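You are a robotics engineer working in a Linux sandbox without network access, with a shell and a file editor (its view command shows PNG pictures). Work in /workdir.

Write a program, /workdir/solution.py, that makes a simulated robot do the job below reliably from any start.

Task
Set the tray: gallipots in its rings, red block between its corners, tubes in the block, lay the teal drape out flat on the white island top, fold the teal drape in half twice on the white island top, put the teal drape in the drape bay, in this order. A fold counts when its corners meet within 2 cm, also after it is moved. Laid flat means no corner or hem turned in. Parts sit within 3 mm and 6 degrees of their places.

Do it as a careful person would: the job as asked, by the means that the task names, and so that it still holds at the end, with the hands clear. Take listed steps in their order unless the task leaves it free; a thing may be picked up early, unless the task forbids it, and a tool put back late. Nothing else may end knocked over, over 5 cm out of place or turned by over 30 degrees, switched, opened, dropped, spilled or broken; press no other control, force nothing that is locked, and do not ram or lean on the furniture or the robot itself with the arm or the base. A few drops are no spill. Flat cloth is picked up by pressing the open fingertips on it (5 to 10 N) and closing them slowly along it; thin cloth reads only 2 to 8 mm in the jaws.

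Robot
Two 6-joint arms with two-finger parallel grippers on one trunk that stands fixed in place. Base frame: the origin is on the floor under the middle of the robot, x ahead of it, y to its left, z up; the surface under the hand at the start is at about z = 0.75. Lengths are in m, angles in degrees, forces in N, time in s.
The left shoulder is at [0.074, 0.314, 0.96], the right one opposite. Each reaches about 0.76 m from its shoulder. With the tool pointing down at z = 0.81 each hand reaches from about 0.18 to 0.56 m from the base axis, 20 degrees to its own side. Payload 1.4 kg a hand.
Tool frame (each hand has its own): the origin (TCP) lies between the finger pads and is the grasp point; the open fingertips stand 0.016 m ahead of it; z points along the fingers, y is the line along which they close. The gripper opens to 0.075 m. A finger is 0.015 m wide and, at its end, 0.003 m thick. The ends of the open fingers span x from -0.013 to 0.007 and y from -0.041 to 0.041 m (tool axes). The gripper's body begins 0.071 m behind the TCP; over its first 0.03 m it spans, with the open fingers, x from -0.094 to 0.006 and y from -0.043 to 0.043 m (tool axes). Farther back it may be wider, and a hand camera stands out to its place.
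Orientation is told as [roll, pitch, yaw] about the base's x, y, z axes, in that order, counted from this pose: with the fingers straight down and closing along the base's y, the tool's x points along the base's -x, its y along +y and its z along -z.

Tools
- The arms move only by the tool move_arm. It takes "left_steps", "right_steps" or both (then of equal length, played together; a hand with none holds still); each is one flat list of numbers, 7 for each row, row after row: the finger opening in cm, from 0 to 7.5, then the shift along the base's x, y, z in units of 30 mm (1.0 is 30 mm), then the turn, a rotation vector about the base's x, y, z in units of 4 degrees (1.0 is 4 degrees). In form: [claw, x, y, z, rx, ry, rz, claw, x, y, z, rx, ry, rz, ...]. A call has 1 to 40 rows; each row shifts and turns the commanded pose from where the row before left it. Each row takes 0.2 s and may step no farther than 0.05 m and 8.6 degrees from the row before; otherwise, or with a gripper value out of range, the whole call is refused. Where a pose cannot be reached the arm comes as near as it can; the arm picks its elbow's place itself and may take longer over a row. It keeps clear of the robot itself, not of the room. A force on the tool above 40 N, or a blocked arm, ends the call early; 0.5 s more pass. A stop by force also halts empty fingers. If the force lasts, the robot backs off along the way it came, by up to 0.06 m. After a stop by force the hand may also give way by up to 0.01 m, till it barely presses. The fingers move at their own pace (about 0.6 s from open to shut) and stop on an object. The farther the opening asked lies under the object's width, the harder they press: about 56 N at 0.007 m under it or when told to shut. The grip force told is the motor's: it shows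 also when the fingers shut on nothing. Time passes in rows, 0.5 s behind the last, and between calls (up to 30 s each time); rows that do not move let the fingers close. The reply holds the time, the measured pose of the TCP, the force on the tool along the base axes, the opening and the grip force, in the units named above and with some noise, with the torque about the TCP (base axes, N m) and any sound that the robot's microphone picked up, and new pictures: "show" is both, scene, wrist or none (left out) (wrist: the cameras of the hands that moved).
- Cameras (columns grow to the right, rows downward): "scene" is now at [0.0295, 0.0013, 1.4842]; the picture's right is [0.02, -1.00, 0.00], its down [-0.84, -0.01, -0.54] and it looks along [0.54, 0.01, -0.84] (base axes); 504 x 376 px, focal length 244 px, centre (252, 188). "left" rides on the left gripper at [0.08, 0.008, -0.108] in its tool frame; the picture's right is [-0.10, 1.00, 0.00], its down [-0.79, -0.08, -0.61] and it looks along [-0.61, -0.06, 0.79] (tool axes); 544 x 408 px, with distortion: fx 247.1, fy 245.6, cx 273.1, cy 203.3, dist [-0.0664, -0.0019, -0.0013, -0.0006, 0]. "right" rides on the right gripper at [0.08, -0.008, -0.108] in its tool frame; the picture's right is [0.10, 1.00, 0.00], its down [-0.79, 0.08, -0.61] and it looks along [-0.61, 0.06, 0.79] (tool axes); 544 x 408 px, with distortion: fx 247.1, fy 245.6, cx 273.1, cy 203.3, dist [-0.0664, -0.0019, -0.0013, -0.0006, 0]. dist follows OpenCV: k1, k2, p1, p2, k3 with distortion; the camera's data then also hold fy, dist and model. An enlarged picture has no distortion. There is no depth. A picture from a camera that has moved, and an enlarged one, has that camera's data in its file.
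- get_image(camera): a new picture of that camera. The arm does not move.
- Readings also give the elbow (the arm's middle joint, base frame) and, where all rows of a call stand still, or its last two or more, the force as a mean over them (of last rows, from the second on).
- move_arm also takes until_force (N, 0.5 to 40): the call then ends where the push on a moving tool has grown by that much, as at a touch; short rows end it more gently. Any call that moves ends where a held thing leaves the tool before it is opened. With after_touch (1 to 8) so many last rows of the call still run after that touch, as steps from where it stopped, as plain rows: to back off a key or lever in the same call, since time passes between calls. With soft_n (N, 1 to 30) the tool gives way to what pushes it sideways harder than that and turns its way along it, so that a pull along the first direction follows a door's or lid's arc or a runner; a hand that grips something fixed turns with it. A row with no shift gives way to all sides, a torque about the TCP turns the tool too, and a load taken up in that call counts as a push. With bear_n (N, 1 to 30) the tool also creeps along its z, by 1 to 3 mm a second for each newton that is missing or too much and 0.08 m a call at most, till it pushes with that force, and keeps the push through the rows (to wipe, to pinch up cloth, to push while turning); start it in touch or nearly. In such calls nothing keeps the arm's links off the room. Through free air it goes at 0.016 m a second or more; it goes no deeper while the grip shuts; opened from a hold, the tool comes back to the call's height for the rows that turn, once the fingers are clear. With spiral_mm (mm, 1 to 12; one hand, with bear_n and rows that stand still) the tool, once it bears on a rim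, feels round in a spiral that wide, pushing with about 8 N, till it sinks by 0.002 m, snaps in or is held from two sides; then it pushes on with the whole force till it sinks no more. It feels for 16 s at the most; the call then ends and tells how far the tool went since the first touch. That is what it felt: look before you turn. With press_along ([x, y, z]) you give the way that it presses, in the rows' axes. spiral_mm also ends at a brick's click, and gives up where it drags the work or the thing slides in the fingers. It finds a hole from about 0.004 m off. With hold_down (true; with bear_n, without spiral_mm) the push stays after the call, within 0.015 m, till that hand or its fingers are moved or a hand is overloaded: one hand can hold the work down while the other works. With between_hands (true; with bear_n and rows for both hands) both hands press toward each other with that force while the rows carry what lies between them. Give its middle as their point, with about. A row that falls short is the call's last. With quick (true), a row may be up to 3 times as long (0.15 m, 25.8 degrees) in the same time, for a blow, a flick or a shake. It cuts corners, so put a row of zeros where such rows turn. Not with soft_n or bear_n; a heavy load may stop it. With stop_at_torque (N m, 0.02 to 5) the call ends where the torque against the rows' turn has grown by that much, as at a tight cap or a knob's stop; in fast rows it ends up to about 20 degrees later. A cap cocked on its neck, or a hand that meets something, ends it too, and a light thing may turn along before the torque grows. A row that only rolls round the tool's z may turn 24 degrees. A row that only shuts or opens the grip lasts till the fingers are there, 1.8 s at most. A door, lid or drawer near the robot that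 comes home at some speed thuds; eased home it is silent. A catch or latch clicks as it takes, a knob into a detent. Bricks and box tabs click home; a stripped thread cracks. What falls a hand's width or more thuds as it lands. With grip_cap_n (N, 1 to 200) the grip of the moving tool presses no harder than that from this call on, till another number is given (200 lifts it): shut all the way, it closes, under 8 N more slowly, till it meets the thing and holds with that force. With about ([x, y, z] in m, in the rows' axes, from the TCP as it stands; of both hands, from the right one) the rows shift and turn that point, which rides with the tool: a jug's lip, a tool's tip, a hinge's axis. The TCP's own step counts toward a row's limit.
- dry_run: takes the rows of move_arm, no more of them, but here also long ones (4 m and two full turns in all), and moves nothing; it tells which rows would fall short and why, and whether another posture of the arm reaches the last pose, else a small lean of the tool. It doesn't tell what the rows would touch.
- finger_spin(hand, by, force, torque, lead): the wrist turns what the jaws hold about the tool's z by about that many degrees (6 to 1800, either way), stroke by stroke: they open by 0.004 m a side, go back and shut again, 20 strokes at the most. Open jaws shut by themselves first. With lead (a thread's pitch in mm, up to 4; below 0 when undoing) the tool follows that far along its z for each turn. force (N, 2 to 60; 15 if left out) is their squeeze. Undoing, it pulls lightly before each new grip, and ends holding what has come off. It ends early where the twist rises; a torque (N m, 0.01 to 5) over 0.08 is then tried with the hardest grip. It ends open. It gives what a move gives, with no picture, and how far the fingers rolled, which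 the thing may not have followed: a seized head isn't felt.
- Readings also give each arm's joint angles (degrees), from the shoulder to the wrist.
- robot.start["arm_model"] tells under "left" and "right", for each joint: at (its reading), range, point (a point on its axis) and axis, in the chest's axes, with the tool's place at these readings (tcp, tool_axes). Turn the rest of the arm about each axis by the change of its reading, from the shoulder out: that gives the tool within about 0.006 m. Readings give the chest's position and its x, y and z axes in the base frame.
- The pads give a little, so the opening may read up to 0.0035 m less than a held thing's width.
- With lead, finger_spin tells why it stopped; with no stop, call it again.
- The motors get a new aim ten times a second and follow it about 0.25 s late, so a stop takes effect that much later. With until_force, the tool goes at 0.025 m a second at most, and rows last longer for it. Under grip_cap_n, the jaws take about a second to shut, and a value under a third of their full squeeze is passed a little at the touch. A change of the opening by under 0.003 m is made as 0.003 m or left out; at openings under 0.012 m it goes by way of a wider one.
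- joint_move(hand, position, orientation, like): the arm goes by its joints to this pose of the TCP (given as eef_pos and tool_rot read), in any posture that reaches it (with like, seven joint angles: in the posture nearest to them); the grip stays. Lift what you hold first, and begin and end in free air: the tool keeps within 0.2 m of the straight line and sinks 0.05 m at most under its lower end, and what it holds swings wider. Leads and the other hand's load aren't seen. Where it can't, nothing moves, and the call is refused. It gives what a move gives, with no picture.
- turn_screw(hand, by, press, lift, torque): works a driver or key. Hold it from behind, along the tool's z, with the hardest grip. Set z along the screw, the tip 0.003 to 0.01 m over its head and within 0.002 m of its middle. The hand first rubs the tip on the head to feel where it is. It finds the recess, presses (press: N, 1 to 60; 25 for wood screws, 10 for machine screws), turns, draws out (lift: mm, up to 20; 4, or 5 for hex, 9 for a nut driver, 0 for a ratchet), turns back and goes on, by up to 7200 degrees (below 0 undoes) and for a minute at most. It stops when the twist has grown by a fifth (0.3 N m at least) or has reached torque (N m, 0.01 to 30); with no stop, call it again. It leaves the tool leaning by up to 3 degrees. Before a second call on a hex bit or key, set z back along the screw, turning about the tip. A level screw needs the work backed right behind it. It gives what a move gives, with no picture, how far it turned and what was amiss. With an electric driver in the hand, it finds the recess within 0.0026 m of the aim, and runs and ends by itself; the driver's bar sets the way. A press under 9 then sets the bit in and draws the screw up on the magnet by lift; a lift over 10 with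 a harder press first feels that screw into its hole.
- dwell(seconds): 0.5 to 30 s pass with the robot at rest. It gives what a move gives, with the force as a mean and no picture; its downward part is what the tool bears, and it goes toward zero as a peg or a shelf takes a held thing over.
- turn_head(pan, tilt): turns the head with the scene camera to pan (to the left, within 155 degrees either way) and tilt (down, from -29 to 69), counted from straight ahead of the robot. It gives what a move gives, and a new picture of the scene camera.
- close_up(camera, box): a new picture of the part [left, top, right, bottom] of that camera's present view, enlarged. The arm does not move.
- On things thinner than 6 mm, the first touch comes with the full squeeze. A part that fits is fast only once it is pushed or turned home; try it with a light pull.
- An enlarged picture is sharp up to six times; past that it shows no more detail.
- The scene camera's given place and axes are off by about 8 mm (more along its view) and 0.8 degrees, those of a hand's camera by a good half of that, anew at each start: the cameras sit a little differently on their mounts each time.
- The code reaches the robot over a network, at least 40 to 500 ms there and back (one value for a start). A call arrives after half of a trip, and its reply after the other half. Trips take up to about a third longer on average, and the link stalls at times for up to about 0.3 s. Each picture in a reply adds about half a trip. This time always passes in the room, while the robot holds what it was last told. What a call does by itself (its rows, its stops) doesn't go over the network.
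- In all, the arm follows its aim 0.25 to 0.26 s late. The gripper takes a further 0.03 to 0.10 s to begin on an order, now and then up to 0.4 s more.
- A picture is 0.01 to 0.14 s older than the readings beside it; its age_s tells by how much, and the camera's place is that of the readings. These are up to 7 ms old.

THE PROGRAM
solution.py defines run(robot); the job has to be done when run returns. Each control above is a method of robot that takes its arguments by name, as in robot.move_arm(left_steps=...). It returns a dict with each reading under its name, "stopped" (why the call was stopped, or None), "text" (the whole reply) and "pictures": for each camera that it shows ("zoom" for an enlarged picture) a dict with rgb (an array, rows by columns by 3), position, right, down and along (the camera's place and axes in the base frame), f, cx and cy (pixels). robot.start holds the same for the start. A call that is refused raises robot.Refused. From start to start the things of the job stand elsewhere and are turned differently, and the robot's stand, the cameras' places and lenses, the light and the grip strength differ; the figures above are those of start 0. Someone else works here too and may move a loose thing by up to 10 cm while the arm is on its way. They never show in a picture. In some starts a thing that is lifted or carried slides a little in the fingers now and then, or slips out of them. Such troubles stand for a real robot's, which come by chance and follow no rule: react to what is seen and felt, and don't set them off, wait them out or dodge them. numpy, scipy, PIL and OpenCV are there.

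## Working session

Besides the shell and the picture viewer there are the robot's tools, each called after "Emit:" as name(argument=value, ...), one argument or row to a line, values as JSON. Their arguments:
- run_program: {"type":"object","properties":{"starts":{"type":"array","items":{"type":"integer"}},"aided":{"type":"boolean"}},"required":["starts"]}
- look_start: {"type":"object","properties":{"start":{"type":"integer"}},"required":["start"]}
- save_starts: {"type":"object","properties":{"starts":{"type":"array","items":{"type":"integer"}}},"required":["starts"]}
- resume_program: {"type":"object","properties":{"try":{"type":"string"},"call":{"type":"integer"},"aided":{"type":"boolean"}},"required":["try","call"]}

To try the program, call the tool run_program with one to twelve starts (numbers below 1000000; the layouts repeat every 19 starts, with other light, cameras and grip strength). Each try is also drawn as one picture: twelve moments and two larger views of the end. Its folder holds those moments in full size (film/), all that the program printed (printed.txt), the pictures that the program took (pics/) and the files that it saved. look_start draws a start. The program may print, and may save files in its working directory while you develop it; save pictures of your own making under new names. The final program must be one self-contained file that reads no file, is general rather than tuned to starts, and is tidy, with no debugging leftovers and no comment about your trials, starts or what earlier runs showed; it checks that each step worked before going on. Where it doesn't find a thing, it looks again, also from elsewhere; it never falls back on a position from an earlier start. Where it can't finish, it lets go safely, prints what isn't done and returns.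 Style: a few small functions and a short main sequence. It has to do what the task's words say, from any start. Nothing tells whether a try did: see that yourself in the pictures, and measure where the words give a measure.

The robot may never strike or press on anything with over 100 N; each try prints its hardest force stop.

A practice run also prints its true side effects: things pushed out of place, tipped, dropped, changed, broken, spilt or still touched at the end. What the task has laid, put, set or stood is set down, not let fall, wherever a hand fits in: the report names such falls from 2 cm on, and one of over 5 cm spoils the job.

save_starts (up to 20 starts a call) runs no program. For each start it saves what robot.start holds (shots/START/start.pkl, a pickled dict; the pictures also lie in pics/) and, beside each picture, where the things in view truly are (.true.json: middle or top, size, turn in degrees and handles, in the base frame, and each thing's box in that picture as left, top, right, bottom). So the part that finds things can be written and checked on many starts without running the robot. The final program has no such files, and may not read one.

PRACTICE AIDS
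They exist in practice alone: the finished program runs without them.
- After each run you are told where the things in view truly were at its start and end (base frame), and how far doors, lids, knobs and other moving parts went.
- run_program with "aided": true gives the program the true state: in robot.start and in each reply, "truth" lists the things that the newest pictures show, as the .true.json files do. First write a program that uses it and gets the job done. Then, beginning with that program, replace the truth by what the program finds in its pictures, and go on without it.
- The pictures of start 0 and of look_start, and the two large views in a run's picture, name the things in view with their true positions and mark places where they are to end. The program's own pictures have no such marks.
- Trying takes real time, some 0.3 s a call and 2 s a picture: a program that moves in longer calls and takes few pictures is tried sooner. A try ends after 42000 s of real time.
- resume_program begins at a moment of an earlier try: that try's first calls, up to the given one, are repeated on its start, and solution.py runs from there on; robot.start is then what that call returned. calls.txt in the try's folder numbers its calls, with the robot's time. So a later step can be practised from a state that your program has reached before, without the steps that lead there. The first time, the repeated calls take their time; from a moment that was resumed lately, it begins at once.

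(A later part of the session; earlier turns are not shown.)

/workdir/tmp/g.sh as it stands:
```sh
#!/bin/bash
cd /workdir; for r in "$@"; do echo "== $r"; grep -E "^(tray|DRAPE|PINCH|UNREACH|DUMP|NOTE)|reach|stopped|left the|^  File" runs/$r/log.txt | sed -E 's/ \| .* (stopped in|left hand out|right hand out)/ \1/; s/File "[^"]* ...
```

```bash
cd /workdir && cat dev/p2_calib.py
```

```text
# ---------------------------------------------------------------- outlines and shapes

def colours(view, blur=0.7):
    return cv2.split(cv2.GaussianBlur(view.rgb, (0, 0), blur))


def grown(mask, pixels):
    return cv2.dilate(mask.astype(np.uint8), np.ones((3, 3)), iterations=int(pixels)) > 0


def blobs(mask, least=10):
    """The connected parts of a mask, largest first."""
    count, labels, stats, _ = cv2.connectedComponentsWithStats(mask.astype(np.uint8))
    areas = stats[1:, cv2.CC_STAT_AREA]
    return [labels == index + 1 for index in np.argsort(-areas)[:40] if areas[index] >= least]


def pixels_of(mask):
    return np.argwhere(mask)[:, ::-1]


def outline(view, mask, shade):
    """Pixels round a mask, each moved to where the shade rises most steeply outwards."""
    contours = cv2.findContours(mask.astype(np.uint8), cv2.RETR_LIST, cv2.CHAIN_APPROX_NONE)[0]
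    pixels = np.vstack([contour[:, 0] for contour in contours if len(contour) > 10] + [np.zeros((0, 2), int)])
    if not len(pixels):
        return pixels
    pixels = pixels[::1 + len(pixels) // 1500]
    soft = cv2.GaussianBlur(mask.astype(np.float32), (0, 0), 1.2)
    slope = np.stack([cv2.Sobel(soft, -1, 1, 0), cv2.Sobel(soft, -1, 0, 1)], axis=-1)
    out = -unit(slope[pixels[:, 1], pixels[:, 0]] + 1e-6)
    steps = np.arange(-2.5, 4.1, 0.25)
    profile = sample(shade, pixels[:, None] + out[:, None] * steps[:, None])
    rise = profile[:, 4:] - profile[:, :-4]
    best, top = rise.argmax(1), rise.max(1)
    weight = np.maximum(rise - 0.6 * top[:, None], 0) * (np.abs(np.arange(rise.shape[1]) - best[:, None]) < 7)
    pixels = pixels + out * (weight @ steps[2:-2] / (weight.sum(1) + 1e-9))[:, None]
    return pixels[(top > 6) & (best > 0) & (best < rise.shape[1] - 1) & view.shows(pixels)]


def box_distance(x, y, half_x, half_y):
    dx, dy = np.abs(x) - half_x, np.abs(y) - half_y
    return np.hypot(np.maximum(dx, 0), np.maximum(dy, 0)) + np.minimum(np.maximum(dx, dy), 0)


def robust_fit(misses, start, sizes, scales):
    """Least squares that heeds outliers less and less."""
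    for scale in scales:
        fit = least_squares(misses, start, loss="cauchy", f_scale=scale, x_scale=sizes, max_nfev=30)
        start = fit.x
    return fit


# ---------------------------------------------------------------- the tray's blue marks

# The tray's frame lies on its floor, in the middle of the row of marks, x towards the drape bay.
RINGS = np.array([[0, 0.0894, 0], [0, 0.0194, 0]])
CORNERS = np.array([0, -0.0738, 0])
MARK_HEIGHT = 0.006
BAY = np.array([0.186, 0, 0])
TRAY_RIM = np.array([[-0.057, 0.13, 0.016], [-0.057, -0.13, 0.016], [0.313, -0.13, 0.016], [0.313, 0.13, 0.016]])


def marks_distance(points):
    """Distance of tray points from the rings and corners, which both widen towards their tops."""
    x, y, z = points.T
    flare = 0.0016 * np.maximum(0, 2 * z / MARK_HEIGHT - 1)
    radius = np.minimum(*[np.hypot(x, y - ring[1]) for ring in RINGS])
    x, y = np.abs(x) - 0.0199, np.abs(y - CORNERS[1]) - 0.0341
    wall, leg = (0.0031 - flare) / 2, 0.00665
    return np.minimum.reduce([np.maximum(radius - 0.0249, 0.0208 + flare - radius),
                              box_distance(x + wall, y + leg, wall, leg), box_distance(x + leg, y + wall, leg, wall)])


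def marks_misses(camera, rays):
    """How far rays from a camera, posed in the tray's frame, are from grazing the marks."""
    rays = rays @ camera[:3, :3].T
    return np.min([marks_distance(meet_level(camera[:3, 3], rays, z)) for z in np.linspace(0, MARK_HEIGHT, 5)], axis=0)


def blue_mask(view):
    red, green, blue = colours(view)
    blueness = (blue - red) / (blue + red + 8)
    sure = (blueness > 0.28) & (blue > green * 1.15) & (blue - red > 20)
    maybe = ((blueness > 0.17) & (blue > green * 1.05)) | (red < 22)
    return cv2.morphologyEx((maybe & grown(sure, max(3, view.lens[0, 0] / 60))).astype(np.uint8),
                            cv2.MORPH_CLOSE, np.ones((3, 3))) > 0


def tray_frame(place):
    return frame(level(place, FLOOR), turn(UP * place[2]))


def grid_of(xs, ys, z):
    return np.stack([*np.meshgrid(xs, ys, indexing="ij"), np.full((len(xs), len(ys)), z)], axis=-1)


def search_tray(view):
    """Where a whole picture shows the marks, as x, y and turn, or None."""
    red, _, blue = colours(view, 0.5)
    grid = grid_of(np.arange(0.1, 0.75, 0.002), np.arange(-0.5, 0.65, 0.002), FLOOR + MARK_HEIGHT / 2)
    blueness = view.sample(np.clip((blue - red) / (blue + red + 30), 0, 0.3), grid)
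    patch = grid_of(np.arange(-35, 36) * 0.002, np.arange(-70, 71) * 0.002, 0.0)
    best = (0.45, None)
    for yaw in np.radians(np.arange(-30, 31, 3)):
        marks = marks_distance(patch.reshape(-1, 3) @ turn(UP * yaw)).reshape(patch.shape[:2]) < 0.0005
        match = cv2.matchTemplate(blueness, cv2.GaussianBlur(marks.astype(np.float32), (0, 0), 1.3),
                                  cv2.TM_CCOEFF_NORMED)
        row, column = np.unravel_index(match.argmax(), match.shape)
        if match.max() > best[0]:
            best = (match.max(), np.r_[grid[row + 35, column + 70, :2], yaw])
    return best[1]


def sight_marks(view, tray, doubt=0.06, hidden=None):
    """The camera's pose in the tray's frame and the covariance of that finding, or None."""
    pixels = outline(view, blue_mask(view), view.rgb[..., 0] * 0.8 + view.rgb[..., 1] * 0.2)
    if hidden is not None:
        pixels = pixels[~hidden[tuple(np.round(pixels).astype(int).T[::-1])]]
    guess, rays = np.linalg.inv(tray) @ view.pose, view.local_rays(pixels)
    points = meet_level(guess[:3, 3], rays @ guess[:3, :3].T, 0.003)
    near = marks_distance(points) < doubt + 0.005
    rays, points = rays[near], points[near][::1 + near.sum() // 100]
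    if len(rays) < 120:
        return None

    def camera(twist):
        return frame(twist[:3], turn(twist[3:])) @ guess

    def misses(twist, skip, stiffness):
        pose = camera(twist)
        return np.r_[marks_misses(pose, rays[::skip]) * guess[2, 3] / pose[2, 3], twist[2:] * [4, 1, 1, 1] * stiffness]

    def mismatch(twist):
        return np.clip(marks_distance(points @ turn(twist[3:]).T + twist[:3]), 0, 0.006).sum()
    shifts, starts = np.arange(-doubt, doubt + 1e-6, 0.005), []
    for start in sorted((np.array([x, y, 0, 0, 0, yaw * doubt]) for x in shifts for y in shifts for yaw in (-1.2, 0, 1.2)),
                        key=mismatch):
        if len(starts) < 3 and all(np.linalg.norm((start - other)[:2]) > 0.012 for other in starts):
            starts.append(start)
    sizes = [0.002] * 3 + [0.02] * 3
    rough = min((robust_fit(lambda twist: misses(twist, 4, 0.002 / doubt), start, sizes, [0.006, 0.002])
                 for start in starts), key=lambda fit: fit.cost)
    fit = robust_fit(lambda twist: misses(twist, 1, 0.0003 / doubt), rough.x, sizes, [0.001, 0.0004])
    if np.percentile(np.abs(fit.fun), 70) > 0.0007 or np.linalg.norm(fit.x[3:]) > 0.17 or abs(fit.x[2]) > 0.03:
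        return None
    return camera(fit.x), np.linalg.inv(fit.jac.T @ fit.jac + 1e-9 * np.eye(6)) * 0.0008 ** 2


def sight_fingertips(view, arm):
    """Rays to the two open fingertips in the camera's axes, or None."""
    shade, tips = cv2.GaussianBlur(view.rgb.max(2), (0, 0), 0.7), []
    for column, row in view.project(placed(arm.pose, FINGERTIPS)).astype(int):
        part = cv2.resize(shade[row - 35:row + 45, column - 30:column + 30], None, fx=4, fy=4,
                          interpolation=cv2.INTER_CUBIC)
        dark, bright = np.percentile(part[-40:], 15), np.median(part[:60])
        finger = [blob for blob in blobs(part < dark + 0.4 * (bright - dark)) if blob[-1].any()]
        if bright < 2 * dark or not finger:
            return None
        columns, rows = pixels_of(finger[0]).T
        tips.append([column - 30.4 + columns[rows < rows.min() + 8].mean() / 4, row - 35.4 + rows.min() / 4])
    return unit(view.local_rays(tips))


FINGERTIPS = np.array([[0.003, 0.0392, 0.0155], [0.003, -0.0392, 0.0155]])
ARM_DOUBT = np.r_[np.radians([0.6, 0.6, 0.8, 3, 3, 3]), [0.005] * 3, np.radians([0.45] * 3)]
HEAD_DOUBT = np.r_[0.006, 0.006, 0.012, np.radians([0.8] * 3)]
SIGHT_DOUBT = np.r_[[0.001] * 3, np.radians([0.2] * 3)]


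def calibrate(rig, place, sightings, fingertips):
    """Finds the tray's place and the errors of arms and cameras that agree with all sightings."""
    owners = {rig.left: slice(3, 15), rig.right: slice(15, 27), None: slice(27, 33)}
    doubts = np.r_[ARM_DOUBT, ARM_DOUBT, HEAD_DOUBT]
    weights = [np.linalg.cholesky(np.linalg.inv(spread + np.diag(SIGHT_DOUBT ** 2))).T for *_, spread in sightings]

    def misses(values):
        found = [values[3:] / doubts]
        for (arm, view, camera, _), weight in zip(sightings, weights):
            twist = np.linalg.inv(tray_frame(values)) @ view.correct(view.told, values[owners[arm]])
            found.append(weight @ gap(np.eye(4), twist @ np.linalg.inv(camera)))
        for arm, on_tool, rays in fingertips:
            mount = values[owners[arm]][6:]
            expected = placed(np.linalg.inv(shifted(on_tool, mount[:3], mount[3:])), FINGERTIPS)
            found.append(np.ravel(unit(expected) - rays) / 0.003)
        return np.concatenate(found)
    values = least_squares(misses, np.r_[place, np.zeros(30)], loss="soft_l1", f_scale=2, x_scale=0.01).x
    for arm in rig.arms:
        arm.offsets, arm.mount = np.split(values[owners[arm]], 2)
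    rig.head_errors = values[owners[None]]
    rig.scene.refresh()
    return tray_frame(values)


def rest_pose(arm):
    side = np.sign(arm.points[0, 1])
    return hand_pose([0.17, side * 0.53, 0.94], side * 50)


def viewing_pose(point, yaw, lean, distance):
    """A hand pose from which the camera sees the point above the fingertips."""
    pose = hand_pose(point, yaw, lean)
    eye, sight = np.array([0.08, 0, -0.108]), unit(np.array([-0.22, 0, 0.97]))
    return shifted(pose, -pose[:3, :3] @ (eye + sight * distance))


def head_views(rig):
    """Whole pictures from the head, first towards the middle of the work and then round about."""
    for pan, tilt in ((-6, 58), (-30, 55), (20, 55), (0, 45)):
        rig.scene = rig.view(rig.call("turn_head", pan=pan, tilt=tilt)["pictures"]["scene"])
        yield rig.scene


def get_bearings(rig):
    """Finds the tray, and learns from its marks how the cameras and the hands really stand."""
    rig.travel({arm: rest_pose(arm) for arm in rig.arms})
    place = next((place for place in map(search_tray, head_views(rig)) if place is not None), None)
    if place is None:
        raise Failed("the tray's marks were not found")
    tray, sightings, fingertips = tray_frame(place), [], []
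    view = rig.zoom(placed(tray, [[-0.04, 0.14, 0], [0.04, -0.14, 0]]))
    seen = sight_marks(view, tray, 0.015)
    if not seen:
        raise Failed("the tray's marks were not made out")
    sightings.append((None, view, *seen))
    for arm in rig.arms:
        wanted, middle = len(sightings) + 4, arm.bearing(tray[:3, 3]) * 0.7
        for yaw, lean, distance in ((-40, 10, 0.24), (0, 0, 0.18), (40, 15, 0.22), (0, 28, 0.2),
                                    (-20, 20, 0.26), (20, 10, 0.26)):
            poses = (viewing_pose(placed(tray, [0, -0.002 * more, 0]), middle + yaw, lean + more, distance)
                     for more in range(0, 36, 4))
            pose = next((pose for pose in poses if arm.reaches(pose)), None)
            if pose is None:
                continue
            rig.travel({arm: pose})
            view = rig.look(arm)
            seen, tips = sight_marks(view, tray), sight_fingertips(view, arm)
            if seen:
                sightings.append((arm, view, *seen))
            if tips is not None:
                fingertips.append((arm, np.linalg.inv(arm.told) @ view.told, tips))
            if len(sightings) == wanted:
                break
        if len(sightings) < wanted - 1:
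            raise Failed(f"the {arm.side} hand's camera did not find the tray's marks")
        rig.travel({arm: rest_pose(arm)})
    return calibrate(rig, place, sightings, fingertips)
```

```bash
cd /workdir && cat dev/p4_drape_sight.py dev/p5_drape.py dev/dbg.py dev/d0.py dev/e14.py
```

```text
# ---------------------------------------------------------------- seeing the drape

CLOTH = TOP + 0.002                # height of the drape's hems
DRAPE = np.array([0.41, 0.353])    # its length and width


def teal_mask(view):
    red, green, blue = colours(view)
    return (green - red > 0.22 * (green + red) + 4) & (blue < 1.12 * green) & (blue > red)


def teal_outline(view, z=CLOTH):
    """Points along the drape's outline, where it shows against something light."""
    mask = teal_mask(view)
    if mask.sum() < 100:
        return np.zeros((0, 3))
    pixels = outline(view, mask, view.rgb[..., 0])
    lightest = cv2.dilate(colours(view)[0], np.ones((7, 7)))[tuple(np.round(pixels).astype(int).T[::-1])]
    return view.on_level(pixels[lightest > 2.2 * np.median(view.rgb[..., 0][mask])], z)


def flat_points(points):
    return np.asarray(points, np.float32)[:, :2].copy()


def survey_drape(rig):
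    """The drape's outline in an enlarged picture from the head."""
    for view in head_views(rig):
        patches = [view.on_level(pixels_of(blob), CLOTH) for blob in blobs(teal_mask(view), 300)]
        patch = next((patch for patch in patches if np.linalg.norm(patch.mean(0)[:2]) < 0.85), None)
        if patch is not None and view.shows(view.project(patch)).all():
            hull = cv2.convexHull(flat_points(patch))
            points = teal_outline(rig.zoom(np.vstack([patch + [0.03, 0.03, 0], patch - [0.03, 0.03, 0]])))
            points = points[[cv2.pointPolygonTest(hull, point, True) > -0.015 for point in flat_points(points)]]
            if len(points) > 100:
                return points
    raise Failed("the drape was not found")


def near_hem(points):
    """The left and right ends of the longest straight side that faces the robot."""
    hull = cv2.approxPolyDP(cv2.convexHull(flat_points(points)), 0.012, True)[:, 0]
    ends = max(zip(hull, np.roll(hull, -1, axis=0)), key=lambda side: side[0][1] - side[1][1])
    return [level(end, CLOTH) for end in ends]


def four_corners(points):
    """The corners of an outline: near left, near right, far right and far left."""
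    yaw = wrapped(cv2.minAreaRect(flat_points(points))[2], 90)
    return np.array([points[(points @ toward(yaw + angle)).argmax()] for angle in (135, 225, 315, 45)])


def side_lengths(corners):
    return np.linalg.norm(corners - np.roll(corners, -1, axis=0), axis=1)


def sight_corner(points, guess, along, inward, doubt):
    """The corner of an outline, near the guess, from which its sides run these two ways; or None."""
    near = points[np.linalg.norm((points - guess)[:, :2], axis=1) < doubt + 0.015]
    if not len(near):
        return None
    corner = near[(near @ (along + inward)).argmin()]
    sides = [(np.abs((points - corner) @ a - 0.012) < 0.008) & (np.abs((points - corner) @ b) < 0.012)
             for a, b in ((along, inward), (inward, along))]
    found = np.linalg.norm((corner - guess)[:2]) < doubt and min(side.sum() for side in sides) >= 3
    return corner if found else None


def sight_hem(points, guess, inward):
    """The point of an outline that lies straight in or out from the guess; or None."""
    depth, aside = (points - guess) @ inward, (points - guess) @ np.cross(UP, inward)
    depth = depth[(np.abs(aside) < 0.025) & (np.abs(depth) < 0.03)]
    return guess + inward * np.median(depth) if len(depth) >= 6 else None


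def lies_flat(points):
    """Whether an outline is that of the whole drape, with no corner or hem turned in."""
    corners = four_corners(points)
    shortfall = DRAPE[[1, 0, 1, 0]] - side_lengths(corners)
    polygon = flat_points(corners)
    astray = np.percentile([abs(cv2.pointPolygonTest(polygon, point, True)) for point in flat_points(points)], 99)
    return np.abs(shortfall).max() < 0.02 and astray < 0.018


# ---------------------------------------------------------------- holding the drape by a hem

FINGER_END = 0.016
SCOOP_WIDTH = 0.04             # the opening with which a hem is taken, one finger on it and one beside it
SCOOP_BESIDE = 0.006
LEANS, ROLLS = np.arange(0, 46, 5), np.arange(-42, 91, 6)


class Hold:
    """A hand's place on a hem, so far along it from a corner; `inward` points across the hem into the cloth."""

    def __init__(self, arm, corner, along, reach, inward, side, lean=0, roll=0):
        self.arm, self.corner, self.along, self.reach, self.inward = arm, corner, along, reach, inward
        self.side, self.lean, self.roll = side, lean, roll

    @property
    def tip(self):
        return placed(self.arm.pose, [0, 0, FINGER_END])

    def pose(self, tip, lean, roll):
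        """The tool's pose, leaning along the hem and rolled inwards about it, with the fingertips there."""
        upright = hand_pose(tip, heading(self.inward) + 90 * self.side, lean)
        axes = turn(np.cross(self.inward, UP) * np.radians(roll)) @ upright[:3, :3]
        return frame(tip - axes[:, 2] * FINGER_END, axes)

    def sight(self, view, doubt):
        """Finds the corner, and the hand's place on the hem, in a picture; tells whether both show."""
        points = teal_outline(view)
        corner = sight_corner(points, self.corner, self.along, self.inward, doubt)
        hem = None if corner is None else sight_hem(points, corner + self.along * self.reach, self.inward)
        if hem is not None:
            self.corner, self.hem = corner, level(hem, TOP)
        return hem is not None

    def ease(self, tips, roll, other, rolls=ROLLS):
        """The lean and roll nearest to the wanted ones that reach these places at ease beside the other arm."""
        best = (np.inf, None)
        for cost, *tilt in sorted((1.5 * abs(a - self.lean) + abs(b - roll), a, b) for a in LEANS for b in rolls):
            if cost >= best[0]:
                break
            for tip in tips:
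                cost += self.arm.strain(self.pose(tip, *tilt), other) / len(tips) if cost < best[0] else 0
            best = min(best, (cost, tilt), key=lambda option: option[0])
        if best[1] is None:
            raise Failed(f"the drape is out of the {self.arm.side} arm's reach")
        return best[1]


def look_at_hem(rig, hold, tilt):
    """Brings the hand over its place on the hem, and returns a picture that shows the corner."""
    arm = hold.arm
    for height, doubt in ((0.07, 0.04), (0.14, 0.12), (0.07, 0.04), (0.1, 0.12), (0.07, 0.04)):
        over = level(hold.corner + hold.along * hold.reach + hold.inward * 0.014, TOP + height)
        rig.travel({arm: hold.pose(over, *hold.ease([over], tilt, rig.hull_beside(arm)))})
        view = rig.look(arm)
        if hold.sight(view, doubt) and doubt < 0.05:
            return view
    raise Slipped("the drape's hem was not where it had been seen")


def scoop(rig, hold, tilt):
    """Presses one fingertip on the cloth and sweeps the hem up against it with the other."""
    arm, widths = hold.arm, np.array([SCOOP_WIDTH, 0.033, 0.026, 0.019, 0.012, 0])
    for _ in range(3):
        arm.opening = SCOOP_WIDTH
        view = look_at_hem(rig, hold, tilt)
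        for _ in range(4):
            tips = hold.hem + np.outer(SCOOP_WIDTH - SCOOP_BESIDE - np.maximum(widths, 0.004) / 2, hold.inward)
            lean, _ = hold.ease(tips[[0, -1]], tilt, rig.hull_beside(arm), [tilt])
            poses = [hold.pose(tip, lean, tilt) for tip in tips]
            lower = rig.press(arm, poses[0], 10)
            view.refresh()
            hold.sight(view, 0.04)
            log('NOTE press', arm.side, round(lower, 4), 'lean', lean, 'off', round((hold.tip - hold.hem) @ hold.inward - 0.014, 4))
            if abs(lower) < 0.004:
                break
        if rig.play({arm: arm.aims(poses[1:], -10 * UP)}, {arm: widths[1:]}):
            rig.grip([arm], 0)
        rig.move({arm: [shifted(poses[-1], UP * 0.012)]}, speed=0.05, learn=False)
        log('NOTE scoop', arm.side, arm.width)
        if arm.width > 0.0008:
            hold.reach, hold.taken = (tips[-1] - hold.corner) @ hold.along, (tips[-1] - hold.corner) @ hold.inward
            hold.start, hold.lean = tips[-1], lean
            return
        rig.grip([arm], SCOOP_WIDTH)
        rig.move({arm: [shifted(poses[0], UP * 0.05)]})
    raise Failed("the drape's hem could not be picked up")


def carry(rig, ways, rolls=None, speed=0.12):
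    """Takes the fingertips of each hold through its points, all in step."""
    last, paths = {hold: hold.tip for hold in ways}, {hold.arm: [] for hold in ways}
    hulls = {arm: arm.hull(arm.angles + arm.offsets) for arm in rig.arms}
    for index, ends in enumerate(zip(*ways.values())):
        count = int(max(np.linalg.norm(end - last[hold]) for hold, end in zip(ways, ends)) / 0.06) + 1
        for tips in np.linspace(list(last.values()), ends, count + 1)[1:]:
            for hold, tip in zip(ways, tips):
                arm, other = hold.arm, hulls[rig.other(hold.arm)]
                pose = hold.pose(tip, *hold.ease([tip], hold.roll if rolls is None else rolls[index], other))
                paths[arm].append(pose)
                hulls[arm] = arm.hull(arm.solve(pose)[0] + arm.offsets)
        last = dict(zip(ways, ends))
    rig.move(paths, speed=speed)
    if any(hold.arm.opening == 0 and hold.arm.width < 0.0008 for hold in ways):
        raise Slipped("the drape slipped out of the fingers")


def let_go(rig, holds, way, sweep):
    """Opens the fingers towards the side where the hem is to fall, and strokes it down that way."""
    widths = [0.015, 0.03]
    rig.play({hold.arm: hold.arm.aims([shifted(hold.arm.pose, way * width / 2) for width in widths], np.zeros(3))
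              for hold in holds}, {hold.arm: widths for hold in holds})
    carry(rig, {hold: hold.tip + np.outer([sweep, sweep, 0], way) + np.outer([0.008, 0.03, 0.1], UP) for hold in holds},
          [-5, 0, 0], speed=0.07)
    for hold in holds[::-1]:
        rig.travel({hold.arm: rest_pose(hold.arm)})


# ---------------------------------------------------------------- spreading, folding and stowing the drape

def spread(rig, tray):
    """Lifts the drape by its near hem till it hangs free, and lays it down towards the robot."""
    left, right = near_hem(survey_drape(rig))
    across = unit(left - right)
    inward = np.cross(across, UP)
    holds = [Hold(rig.left, left, -across, 0.03, inward, -1), Hold(rig.right, right, across, 0.03, inward, -1)]
    for hold in holds:
        scoop(rig, hold, 1)
    hanging = DRAPE[0] - holds[0].taken
    carry(rig, {hold: [hold.start + inward * 0.1 + UP * 0.17, hold.start + inward * 0.12 + UP * (hanging + 0.035)]
                for hold in holds}, [20, 60])
    rim = placed(tray, TRAY_RIM).min(0)
    corner = level([max(0.255, rim[0] - 0.012), min(-0.04, rim[1] - 0.035)], TOP)
    span = np.linalg.norm(holds[0].start - holds[1].start)
    for hold in holds:
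        hold.inward, hold.lean = toward(0), 0
    ends = {hold: corner + [hold.taken, -holds[0].reach - aside, 0] for hold, aside in zip(holds, (0, span))}
    carry(rig, {hold: [end + [0.3, 0, hanging + 0.04]] for hold, end in ends.items()}, [75])
    dump(rig, 'hang', tray=tray, holds=[{k: v for k, v in h.__dict__.items() if k != 'arm'} for h in holds], ends=list(ends.values()), hanging=hanging)
    lay(rig, ends, hanging)


def lay(rig, ends, hanging):
    carry(rig, {hold: [end + [0.38, 0, hanging + 0.03]] for hold, end in ends.items()}, [75])
    probe(rig, 'hang')
    path = np.array([[0.33, 0, hanging - 0.02], [0.23, 0, 0.26], [0.04, 0, 0.05]])
    carry(rig, {hold: end + path for hold, end in ends.items()}, [65, 45, 10], speed=0.23)
    probe(rig, 'laid')
    carry(rig, {hold: end + np.outer([0.02, 0.006], UP) for hold, end in ends.items()})
    let_go(rig, list(ends), toward(180), 0)


def fold(rig, holds, length, lift, tilt, slack):
    """Lifts a hem, which draws the opposite one nearer, and lays its corners on that one's."""
    way = holds[0].inward
    for hold in holds[::-1]:
        scoop(rig, hold, tilt)
        carry(rig, {hold: [hold.start + UP * 0.018]}, speed=0.08)
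    span = np.linalg.norm(holds[0].start - holds[1].start)
    carry(rig, {hold: hold.start + hold.along * slack * 0.15 + np.outer([0, -0.01, -0.02], way)
                + np.outer([0.07, lift * 0.66, lift], UP) for hold in holds})
    free = {hold: hold.corner + way * (length - lift + 0.046) for hold in holds}
    for back, up in (([length * 0.42, 0.085], [min(lift, length * 0.4), 0.08]), ([0.03, 0], [0.04, 0.014])):
        ends = {hold: level(free[hold] + hold.along * hold.reach - way * hold.taken, TOP) for hold in holds}
        excess = max(0, np.linalg.norm(ends[holds[0]] - ends[holds[1]]) - span)
        closer = (excess + slack * np.where(np.array(back) > 0, 1, 0.2)) / 2
        carry(rig, {hold: ends[hold] + np.outer(closer, hold.along) - np.outer(back, way) + np.outer(up, UP)
                    for hold in holds}, None if back[-1] else [-10, -10])
        for hold in holds if back[-1] else []:
            seen = sight_corner(teal_outline(rig.look(hold.arm)), free[hold], hold.along, -way, 0.05)
            log('NOTE free', hold.arm.side, None if seen is None else seen - free[hold], 'reach', hold.reach, 'taken', hold.taken)
            free[hold] = free[hold] if seen is None else seen
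    probe(rig, 'over')
    let_go(rig, holds, way, 0.025)


def fold_across(rig):
    """The first fold: the left hem goes over onto the right one."""
    near, _, _, far = four_corners(survey_drape(rig))
    along = unit(far - near)
    way = np.cross(along, UP)
    fold(rig, [Hold(rig.left, near, along, 0.06, way, 1, roll=15),
               Hold(rig.right, far, -along, 0.085, way, 1, lean=25, roll=-25)], DRAPE[1], 0.185, 1, 0.015)


def fold_lengthwise(rig):
    """The second fold: the strip's near end goes over onto its far end."""
    left, right, far_right, far_left = four_corners(survey_drape(rig))
    way = unit(far_left + far_right - left - right)
    across = np.cross(UP, way)
    fold(rig, [Hold(rig.left, left, -across, 0.045, way, -1, lean=20),
               Hold(rig.right, right, across, 0.025, way, 1, lean=30)], DRAPE[0], 0.15, 3, 0.006)


def stow(rig, tray):
    """Takes the folded drape by its left side and draws it into the bay."""
    near, right, _, far = corners = four_corners(survey_drape(rig))
    along, width = unit(far - near), side_lengths(corners)[[0, 2]].mean()
    hold = Hold(rig.left, near, along, np.linalg.norm(far - near) / 2, np.cross(along, UP), 1)
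    scoop(rig, hold, 3)
    probe(rig, 'held')
    hanging = width - hold.taken
    end = placed(tray, BAY + [0, width / 2 - hold.taken, 0])
    hold.inward = -tray[:3, 1]
    aside = level([end[0], hold.start[1] + 0.03], TOP + hanging - 0.015)
    carry(rig, {hold: [hold.start + UP * 0.07, aside]})
    probe(rig, 'up')
    carry(rig, {hold: [end + hold.inward * 0.11 + UP * (hanging - 0.015), end + hold.inward * 0.03 + UP * 0.05, end + UP * 0.012]})
    probe(rig, 'in')
    let_go(rig, [hold], -hold.inward, 0)

# ---- development only
import builtins, pickle, time
np.set_printoptions(precision=4,suppress=True,linewidth=200)
_LOG=open("log.txt","w")
def log(*a): builtins.print(*a,file=_LOG,flush=True)
TRUTH={}
_call=Rig.call
_N=[0]
_T=[time.process_time()]
def call(self,tool,**kw):
    cpu=time.process_time()-_T[0]
    r=_call(self,tool,**kw); _N[0]+=1; _T[0]=time.process_time()
    if r.get('truth'):
        names={t['name'] for t in r['truth']}
        for n in names: TRUTH[n]=[t for t in r['truth'] if t['name']==n]
    s=f"#{_N[0]} {tool} t={r.get('time')}"+(f" cpu={cpu:.1f}" if cpu>1 else '')
    for a in self.arms:
        if a.side+'_steps' in kw:
            e=''
            if hasattr(a,'goal'): e='err '+str(((a.forward(a.angles)[0]-a.forward(a.goal)[0])[:3,3]*1000).round(1))+str(np.degrees(a.angles-a.goal).round(1))
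            s+=f" | {a.side[0]} n={len(kw[a.side+'_steps'])//7} at {a.point} {e} F{a.force} w={a.width} g={r[a.side+'_grasp_force']}"
    s+=' '+str({k:v for k,v in kw.items() if not k.endswith('_steps')} or '')
    extra=[l for l in r['text'].split('\n') if not l.startswith(('time','left_','right_','chest','head','left joints','right joints')) and 'times; it has' not in l]
    log(s,*extra)
    return r
Rig.call=call
_view=Rig.view
VIEWS=[]
def view(self,picture,arm=None):
    v=_view(self,picture,arm); v.n=_N[0]
    pickle.dump(dict(n=_N[0],picture={k:x for k,x in picture.items()},pose=v.pose,side=arm and arm.side,tool=arm.pose if arm else None,width=arm.width if arm else None,arms=[a.pose for a in self.arms],state=[{k:x for k,x in a.__dict__.items()} for a in self.arms],head=self.head_errors,truth=dict(TRUTH)),open(f'view_{_N[0]:03d}.pkl','wb'))
    return v
Rig.view=view
def dump(rig,name,**extra):
    pickle.dump(dict(arms=[{k:v for k,v in a.__dict__.items()} for a in rig.arms],head=rig.head_errors,scene=(rig.scene.told,rig.scene.lens),n=_N[0],**extra),open(name+'.pkl','wb'))
    log('DUMP',name,'at call',_N[0])
def drape_truth(rig):
    t=TRUTH.get('teal drape')
    if t: log('DRAPE',{k:v for k,v in t[0].items() if k not in('name','corners')}); return np.array(t[0]['own_corners'])

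def restore(robot):
    import base64
    st=pickle.loads(base64.b64decode(STATE))
    rig=Rig.__new__(Rig); rig.robot=robot; rig.arms=[]
    for d in st['arms']:
        a=Arm.__new__(Arm); a.obstacles=np.zeros((0,4)); a.__dict__.update(d); rig.arms.append(a)
    rig.left,rig.right=rig.arms; rig.head_errors=st['head']; _N[0]=st['n']
    rig.look()
    return rig,st
def corners(rig=None):
    if rig: rig.look()
    t=TRUTH['teal drape'][0]; c=np.array(t['own_corners'])
    log('DRAPE',(c[:,:3]*1000).round().astype(int).tolist(),{k:v for k,v in t.items() if k not in('name','corners','own_corners','box','centre','size')})
    return c
def snap(rig,pts=None):
    c=corners(rig) if pts is None else pts
    m=np.array(TRUTH['teal drape'][0]['centre']); pts=np.vstack([c,m])
    return rig.zoom(np.vstack([pts+[0.06,0.06,0],pts-[0.06,0.06,0]]))

_clear=Rig.clearance
def clearance(self,aims):
    c=_clear(self,aims)
    if c<0.03: log('NOTE clearance',round(c,3))
    return c
Rig.clearance=clearance
def begin(robot):
    if robot.start['time']>1:
        rig,st=restore(robot); return rig,st['tray']
    rig=Rig(robot); tray=get_bearings(rig)
    log('tray',tray[:3,3],heading(tray[:3,0]),TRUTH['transfer tray'][0]['centre'],rig.head_errors)
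    dump(rig,'cal',tray=tray); return rig,tray
def set_tubes(rig,tray):
    for a in rig.arms: a.obstacles=np.array([[*placed(tray,CORNERS+[0,s,z]),0.016] for s in(-0.015,0.015) for z in (0.072,0.05)])
PROBE=[True]
def probe(rig,name):
    if PROBE[0]: log('NOTE probe',name); snap(rig)
def report(rig,name,tray):
    pts=survey_drape(rig); c=corners(); log('NOTE',name,'flat',lies_flat(pts),'sides',side_lengths(four_corners(pts)),'AB DC AD BC AC BD',[int(1000*np.linalg.norm(c[i]-c[j])) for i,j in((0,1),(3,2),(0,3),(1,2),(0,2),(1,3))])
    dump(rig,name,tray=tray)
def set_tubes(rig,tray):
    rim=np.vstack([np.linspace(a,b,16) for a,b in zip(TRAY_RIM,np.roll(TRAY_RIM,1,0))])
    for a in rig.arms: a.obstacles=np.vstack([np.c_[placed(tray,rim)-UP*0.008,np.full(64,0.014)],[[*placed(tray,CORNERS+[0,s,z]),0.016] for s in(-0.015,0.015) for z in (0.072,0.05)]])
def holds_of(rig,st):
    hs=[]
    for a,d in zip(rig.arms,st['holds']):
        h=Hold.__new__(Hold); h.__dict__.update(d); h.arm=a; hs.append(h)
    return hs
def run(robot):
    rig,tray=begin(robot); set_tubes(rig,tray)
    try:
        spread(rig,tray); report(rig,'flat',tray)
        fold_across(rig); report(rig,'fold1',tray)
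        fold_lengthwise(rig); report(rig,'fold2',tray)
        stow(rig,tray); report(rig,'bay',tray)
    except Failed as e:
        import traceback; log('NOTE FAILED',e,traceback.format_exc()); snap(rig)
```

```bash
cd /workdir && tmp/g.sh 036_start14 036_start5 036_start9 036_start17; cat tmp/vm.py; cat tmp/dev.py
```

```text
== 036_start14
tray [0.2953 0.085  0.754 ] 0.6230409190267252 [0.428, 0.08, 0.76] [-0.007   0.0028  0.0005 -0.0115 -0.0217 -0.0101]
DUMP cal at call 21
NOTE press left -0.0044 lean 25 off -0.0005
NOTE press left -0.0009 lean 25 off 0.0002
NOTE scoop left 0.0026
NOTE press right 0.0017 lean 0 off -0.0024
NOTE scoop right 0.0026
DUMP hang at call 39
NOTE probe hang
DRAPE [[666, -98, 1144], [662, -425, 1163], [685, -433, 784], [668, -94, 793]] {'top_z': 1.168, 'lies_open': 0.12}
NOTE probe laid
DRAPE [[310, -97, 814], [332, -420, 806], [660, -429, 751], [656, -75, 751]] {'top_z': 0.83, 'lies_open': 0.82}
DRAPE [[254, -83, 753], [255, -423, 751], [660, -429, 751], [656, -75, 751]] {'top_z': 0.767, 'lies_open': 0.97}
NOTE flat flat True sides [0.3399 0.4024 0.3477 0.4014] AB DC AD BC AC BD [340, 354, 402, 405, 533, 530]
DUMP flat at call 52
NOTE press right -0.0022 lean 25 off -0.0006
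NOTE scoop right 0.0026
NOTE press left 0.0037 lean 5 off -0.0025
NOTE scoop left 0.0029
NOTE free left None reach 0.059891463732776186 taken 0.03288929047099179
NOTE free right [-0.0152 -0.0127  0.    ] reach 0.08235481082734054 taken 0.03515742364714366
NOTE probe over
DRAPE [[288, -222, 753], [241, -292, 751], [649, -306, 751], [620, -265, 764]] {'top_z': 0.782, 'lies_open': 0.47}
DRAPE [[276, -296, 755], [243, -295, 751], [649, -306, 751], [628, -261, 761]] {'top_z': 0.783, 'lies_open': 0.48}
NOTE fold1 flat False sides [0.1357 0.405  0.1553 0.4195] AB DC AD BC AC BD [33, 50, 353, 406, 373, 386]
DUMP fold1 at call 81
NOTE FAILED the drape's hem was not where it had been seen Traceback (most recent call last):
  line 1074, in run
  line 961, in fold_lengthwise
  line 927, in fold
  line 836, in scoop
  line 828, in look_at_hem
DRAPE [[276, -296, 755], [243, -295, 751], [649, -306, 751], [628, -261, 761]] {'top_z': 0.783, 'lies_open': 0.48}
== 036_start5
tray [0.3542 0.2295 0.754 ] 0.37328897779769327 [0.478, 0.23, 0.76] [-0.0038 -0.0015 -0.0088  0.0187 -0.0038  0.002 ]
DUMP cal at call 21
NOTE press left -0.0065 lean 5 off -0.0017
NOTE press left -0.0009 lean 5 off -0.0027
NOTE scoop left 0.0027
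NOTE press right 0.003 lean 0 off -0.0044
NOTE scoop right 0.0021
DUMP hang at call 39
NOTE probe hang
DRAPE [[696, -49, 1151], [681, -378, 1168], [654, -385, 787], [718, -45, 791]] {'top_z': 1.177, 'lies_open': 0.12}
NOTE probe laid
DRAPE [[343, -35, 803], [363, -378, 820], [638, -393, 751], [677, -45, 751]] {'top_z': 0.824, 'lies_open': 0.79}
DRAPE [[272, -36, 751], [263, -383, 753], [638, -394, 751], [677, -45, 751]] {'top_z': 0.767, 'lies_open': 0.96}
NOTE flat flat True sides [0.3467 0.3948 0.3548 0.4056] AB DC AD BC AC BD [347, 351, 405, 375, 511, 534]
DUMP flat at call 52
NOTE press right -0.0045 lean 30 off -0.003
NOTE press right 0.0004 lean 25 off 0.0001
NOTE scoop right 0.0024
NOTE press left -0.001 lean 5 off -0.005
NOTE scoop left 0.0
NOTE press left -0.0001 lean 5 off -0.0023
NOTE scoop left 0.0024
NOTE free left None reach 0.059996729075106385 taken 0.03340818215033095
NOTE free right [-0.0088  0.003   0.    ] reach 0.08553665132008739 taken 0.03651518754865247
NOTE probe over
DRAPE [[295, -201, 789], [253, -233, 751], [666, -258, 751], [638, -212, 758]] {'top_z': 0.789, 'lies_open': 0.47}
DRAPE [[284, -246, 753], [252, -235, 751], [666, -258, 751], [641, -213, 753]] {'top_z': 0.785, 'lies_open': 0.48}
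NOTE fold1 flat False sides [0.1576 0.4138 0.15   0.3896] AB DC AD BC AC BD [33, 51, 358, 414, 382, 389]
DUMP fold1 at call 91
NOTE press right -0.0009 lean 30 off -0.002
NOTE scoop right 0.0015
NOTE FAILED the drape's hem was not where it had been seen Traceback (most recent call last):
  line 1074, in run
  line 961, in fold_lengthwise
  line 927, in fold
  line 836, in scoop
  line 828, in look_at_hem
DRAPE [[287, -239, 760], [292, -231, 782], [658, -262, 751], [635, -216, 753]] {'top_z': 0.786, 'lies_open': 0.46}
== 036_start9
tray [0.3089 0.0778 0.754 ] -0.3294774958183683 [0.428, 0.08, 0.76] [-0.0023 -0.0059 -0.0005  0.0019  0.0007  0.0114]
DUMP cal at call 21
NOTE press left -0.0107 lean 40 off 0.0003
NOTE press left -0.0004 lean 40 off 0.0012
NOTE scoop left 0.0029
NOTE press right 0.0025 lean 0 off -0.0017
NOTE scoop right 0.0027
DUMP hang at call 39
NOTE probe hang
DRAPE [[643, -92, 1160], [659, -415, 1147], [682, -408, 775], [657, -63, 792]] {'top_z': 1.164, 'lies_open': 0.14}
NOTE probe laid
DRAPE [[312, -104, 836], [324, -416, 802], [669, -398, 751], [631, -49, 755]] {'top_z': 0.838, 'lies_open': 0.83}
DRAPE [[253, -82, 751], [271, -418, 751], [669, -399, 751], [631, -49, 755]] {'top_z': 0.768, 'lies_open': 0.93}
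NOTE flat flat False sides [0.3471 0.3908 0.3503 0.3824] AB DC AD BC AC BD [336, 352, 379, 398, 523, 515]
DUMP flat at call 52
NOTE press right -0.0202 lean 25 off -0.0046
NOTE press right 0.016 lean 25 off 0.005
NOTE press right 0.0004 lean 25 off 0.0001
NOTE scoop right 0.0025
NOTE press left 0.0039 lean 15 off -0.0016
NOTE scoop left 0.0029
NOTE free left None reach 0.06003752862256303 taken 0.0267718466654217
NOTE free right None reach 0.08550387439037277 taken 0.035645589215560956
NOTE probe over
DRAPE [[283, -269, 788], [250, -303, 751], [664, -269, 751], [623, -236, 777]] {'top_z': 0.795, 'lies_open': 0.49}
DRAPE [[299, -337, 752], [252, -308, 751], [665, -268, 751], [622, -248, 752]] {'top_z': 0.782, 'lies_open': 0.48}
NOTE fold1 flat False sides [0.1543 0.4142 0.1581 0.3861] AB DC AD BC AC BD [55, 47, 335, 414, 372, 374]
DUMP fold1 at call 85
NOTE press right -0.0012 lean 30 off -0.0035
NOTE scoop right 0.0027
NOTE press left -0.012 lean 35 off 0.0018
#100 move_arm t=197.0 left hand out of reach, approached as far as the arm can: row 5 (row 5: the arm would meet the other arm; short by 0.004 m and 0.0 degrees)
NOTE press left -0.0143 lean 25 off -0.0023
NOTE press left 0.0238 lean 25 off -0.0014
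NOTE press left 0.0014 lean 35 off 0.0005
NOTE scoop left 0.0027
NOTE free left None reach 0.04416425518484956 taken 0.03573717704701359
NOTE free right None reach 0.025925826263821946 taken 0.03378703167715807
NOTE probe over
DRAPE [[444, -304, 770], [515, -283, 772], [589, -311, 751], [566, -270, 761]] {'top_z': 0.795, 'lies_open': 0.26}
DRAPE [[447, -295, 767], [555, -290, 785], [595, -318, 751], [577, -275, 760]] {'top_z': 0.799, 'lies_open': 0.27}
NOTE fold2 flat False sides [0.1821 0.2115 0.1609 0.1839] AB DC AD BC AC BD [109, 47, 131, 59, 150, 36]
DUMP fold2 at call 120
NOTE FAILED the drape's hem was not where it had been seen Traceback (most recent call last):
  line 1075, in run
  line 970, in stow
  line 836, in scoop
  line 828, in look_at_hem
DRAPE [[447, -295, 767], [555, -290, 785], [595, -318, 751], [577, -275, 760]] {'top_z': 0.799, 'lies_open': 0.27}
== 036_start17
tray [0.3006 0.1862 0.754 ] 1.025621256047143 [0.428, 0.18, 0.76] [ 0.0015 -0.0007  0.0074  0.0142  0.0002 -0.0042]
DUMP cal at call 21
NOTE press left -0.004 lean 5 off -0.0002
NOTE press left -0.0001 lean 5 off -0.0029
NOTE scoop left 0.0026
NOTE press right -0.001 lean 15 off -0.0011
NOTE scoop right 0.0029
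DUMP hang at call 39
NOTE probe hang
DRAPE [[663, -64, 1149], [652, -394, 1155], [707, -413, 799], [703, -64, 794]] {'top_z': 1.172, 'lies_open': 0.17}
NOTE probe laid
DRAPE [[311, -48, 805], [308, -388, 794], [633, -413, 751], [644, -61, 752]] {'top_z': 0.82, 'lies_open': 0.81}
DRAPE [[247, -43, 751], [231, -392, 751], [633, -413, 751], [644, -61, 752]] {'top_z': 0.767, 'lies_open': 0.96}
NOTE flat flat True sides [0.3513 0.3978 0.3525 0.3957] AB DC AD BC AC BD [349, 352, 397, 402, 534, 529]
DUMP flat at call 52
NOTE press right 0.0018 lean 25 off 0.0039
NOTE scoop right 0.0026
NOTE press left -0.0005 lean 10 off -0.002
NOTE scoop left 0.0026
NOTE free left None reach 0.05996442697636235 taken 0.028967682700794452
NOTE free right [-0.0041 -0.0146  0.    ] reach 0.08715732054181491 taken 0.03591139437853832
NOTE probe over
DRAPE [[236, -216, 753], [218, -258, 751], [632, -295, 751], [595, -206, 753]] {'top_z': 0.778, 'lies_open': 0.49}
DRAPE [[244, -302, 752], [221, -263, 751], [632, -295, 751], [594, -213, 756]] {'top_z': 0.772, 'lies_open': 0.51}
NOTE fold1 flat False sides [0.1896 0.3841 0.1699 0.4171] AB DC AD BC AC BD [45, 90, 361, 412, 388, 376]
DUMP fold1 at call 81
NOTE press right -0.0034 lean 30 off -0.003
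NOTE scoop right 0.0019
NOTE FAILED the drape's hem was not where it had been seen Traceback (most recent call last):
  line 1074, in run
  line 961, in fold_lengthwise
  line 927, in fold
  line 836, in scoop
  line 828, in look_at_hem
DRAPE [[272, -297, 784], [221, -263, 751], [632, -295, 751], [594, -213, 757]] {'top_z': 0.787, 'lies_open': 0.5}
# vm.py cols scale run:n run:n ... (n may be 'z' for all scene zooms after call 24, 'last')
exec(open('/workdir/tmp/dev.py').read())
cols,sc=int(sys.argv[1]),float(sys.argv[2]); ims=[]
for a in sys.argv[3:]:
    run,ns=a.split(':'); run=glob.glob(f'/workdir/runs/{run.replace("_","_start")}')[0].split('/')[-1]
    for n in ns.split(','):
        V=views(run)
        if n=='z': L=[k for k in V if k>24 and lv(run,k).d['side'] is None and lv(run,k).lens[0,0]>300]
        elif n=='w': L=[k for k in V if k>24 and lv(run,k).d['side']]
        elif n[0]=='-': L=[V[int(n)]]
        else: L=[int(n)]
        for k in L:
            im=cv2.resize(bgr(lv(run,k)),None,fx=sc,fy=sc,interpolation=cv2.INTER_AREA); cv2.putText(im,f'{a.split(":")[0]}#{k}',(3,12),0,0.42,(0,0,255)); ims.append(im)
tile(ims,cols)
import sys,glob,pickle,numpy as np,cv2
np.set_printoptions(precision=4,suppress=True,linewidth=200)
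src=''.join(open(f).read() for f in sorted(glob.glob('/workdir/dev/p[0-9]_*.py')))
exec(compile(src,'sol','exec'),globals())
def lv(run,n,true=True):
    d=pickle.load(open(f'/workdir/runs/{run}/view_{n:03d}.pkl','rb'))
    v=View(d['picture'],lambda c:d['pose']); v.d=d
    return v
def bgr(v): return np.clip(v.rgb[...,::-1],0,255).astype(np.uint8).copy()
def tile(ims,cols,out='/workdir/tmp/m.png'):
    h=max(i.shape[0] for i in ims); w=max(i.shape[1] for i in ims); rows=-(-len(ims)//cols)
    M=np.zeros((rows*h,cols*w,3),np.uint8)
    for k,im in enumerate(ims):
        if im.ndim==2: im=np.dstack([im]*3)
        r,c=divmod(k,cols); M[r*h:r*h+im.shape[0],c*w:c*w+im.shape[1]]=im
    cv2.imwrite(out,M)
def dots(im,px,col=(0,0,255),sc=1,r=0):
    for p in np.reshape(px,(-1,2)):
        q=(p+0.5)*sc-0.5
        if r: cv2.circle(im,(int(round(q[0])),int(round(q[1]))),r,col,1)
        elif 0<=round(q[1])<im.shape[0] and 0<=round(q[0])<im.shape[1]: im[int(round(q[1])),int(round(q[0]))]=col
    return im

def mkarm(d):
    d=dict(obstacles=np.zeros((0,4)))|d
    a=Arm.__new__(Arm); a.__dict__.update(d); return a
def arm_of(v): return mkarm(v.d['state'][0 if v.d['side']=='left' else 1])
def views(run): return sorted(int(f[-7:-4]) for f in glob.glob(f'/workdir/runs/{run}/view_*.pkl'))
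```

```bash
cd /workdir && python3 tmp/vm.py 6 0.6 036_14:z 036_5:z 036_9:z 036_17:z
```

```text
(no output)
```

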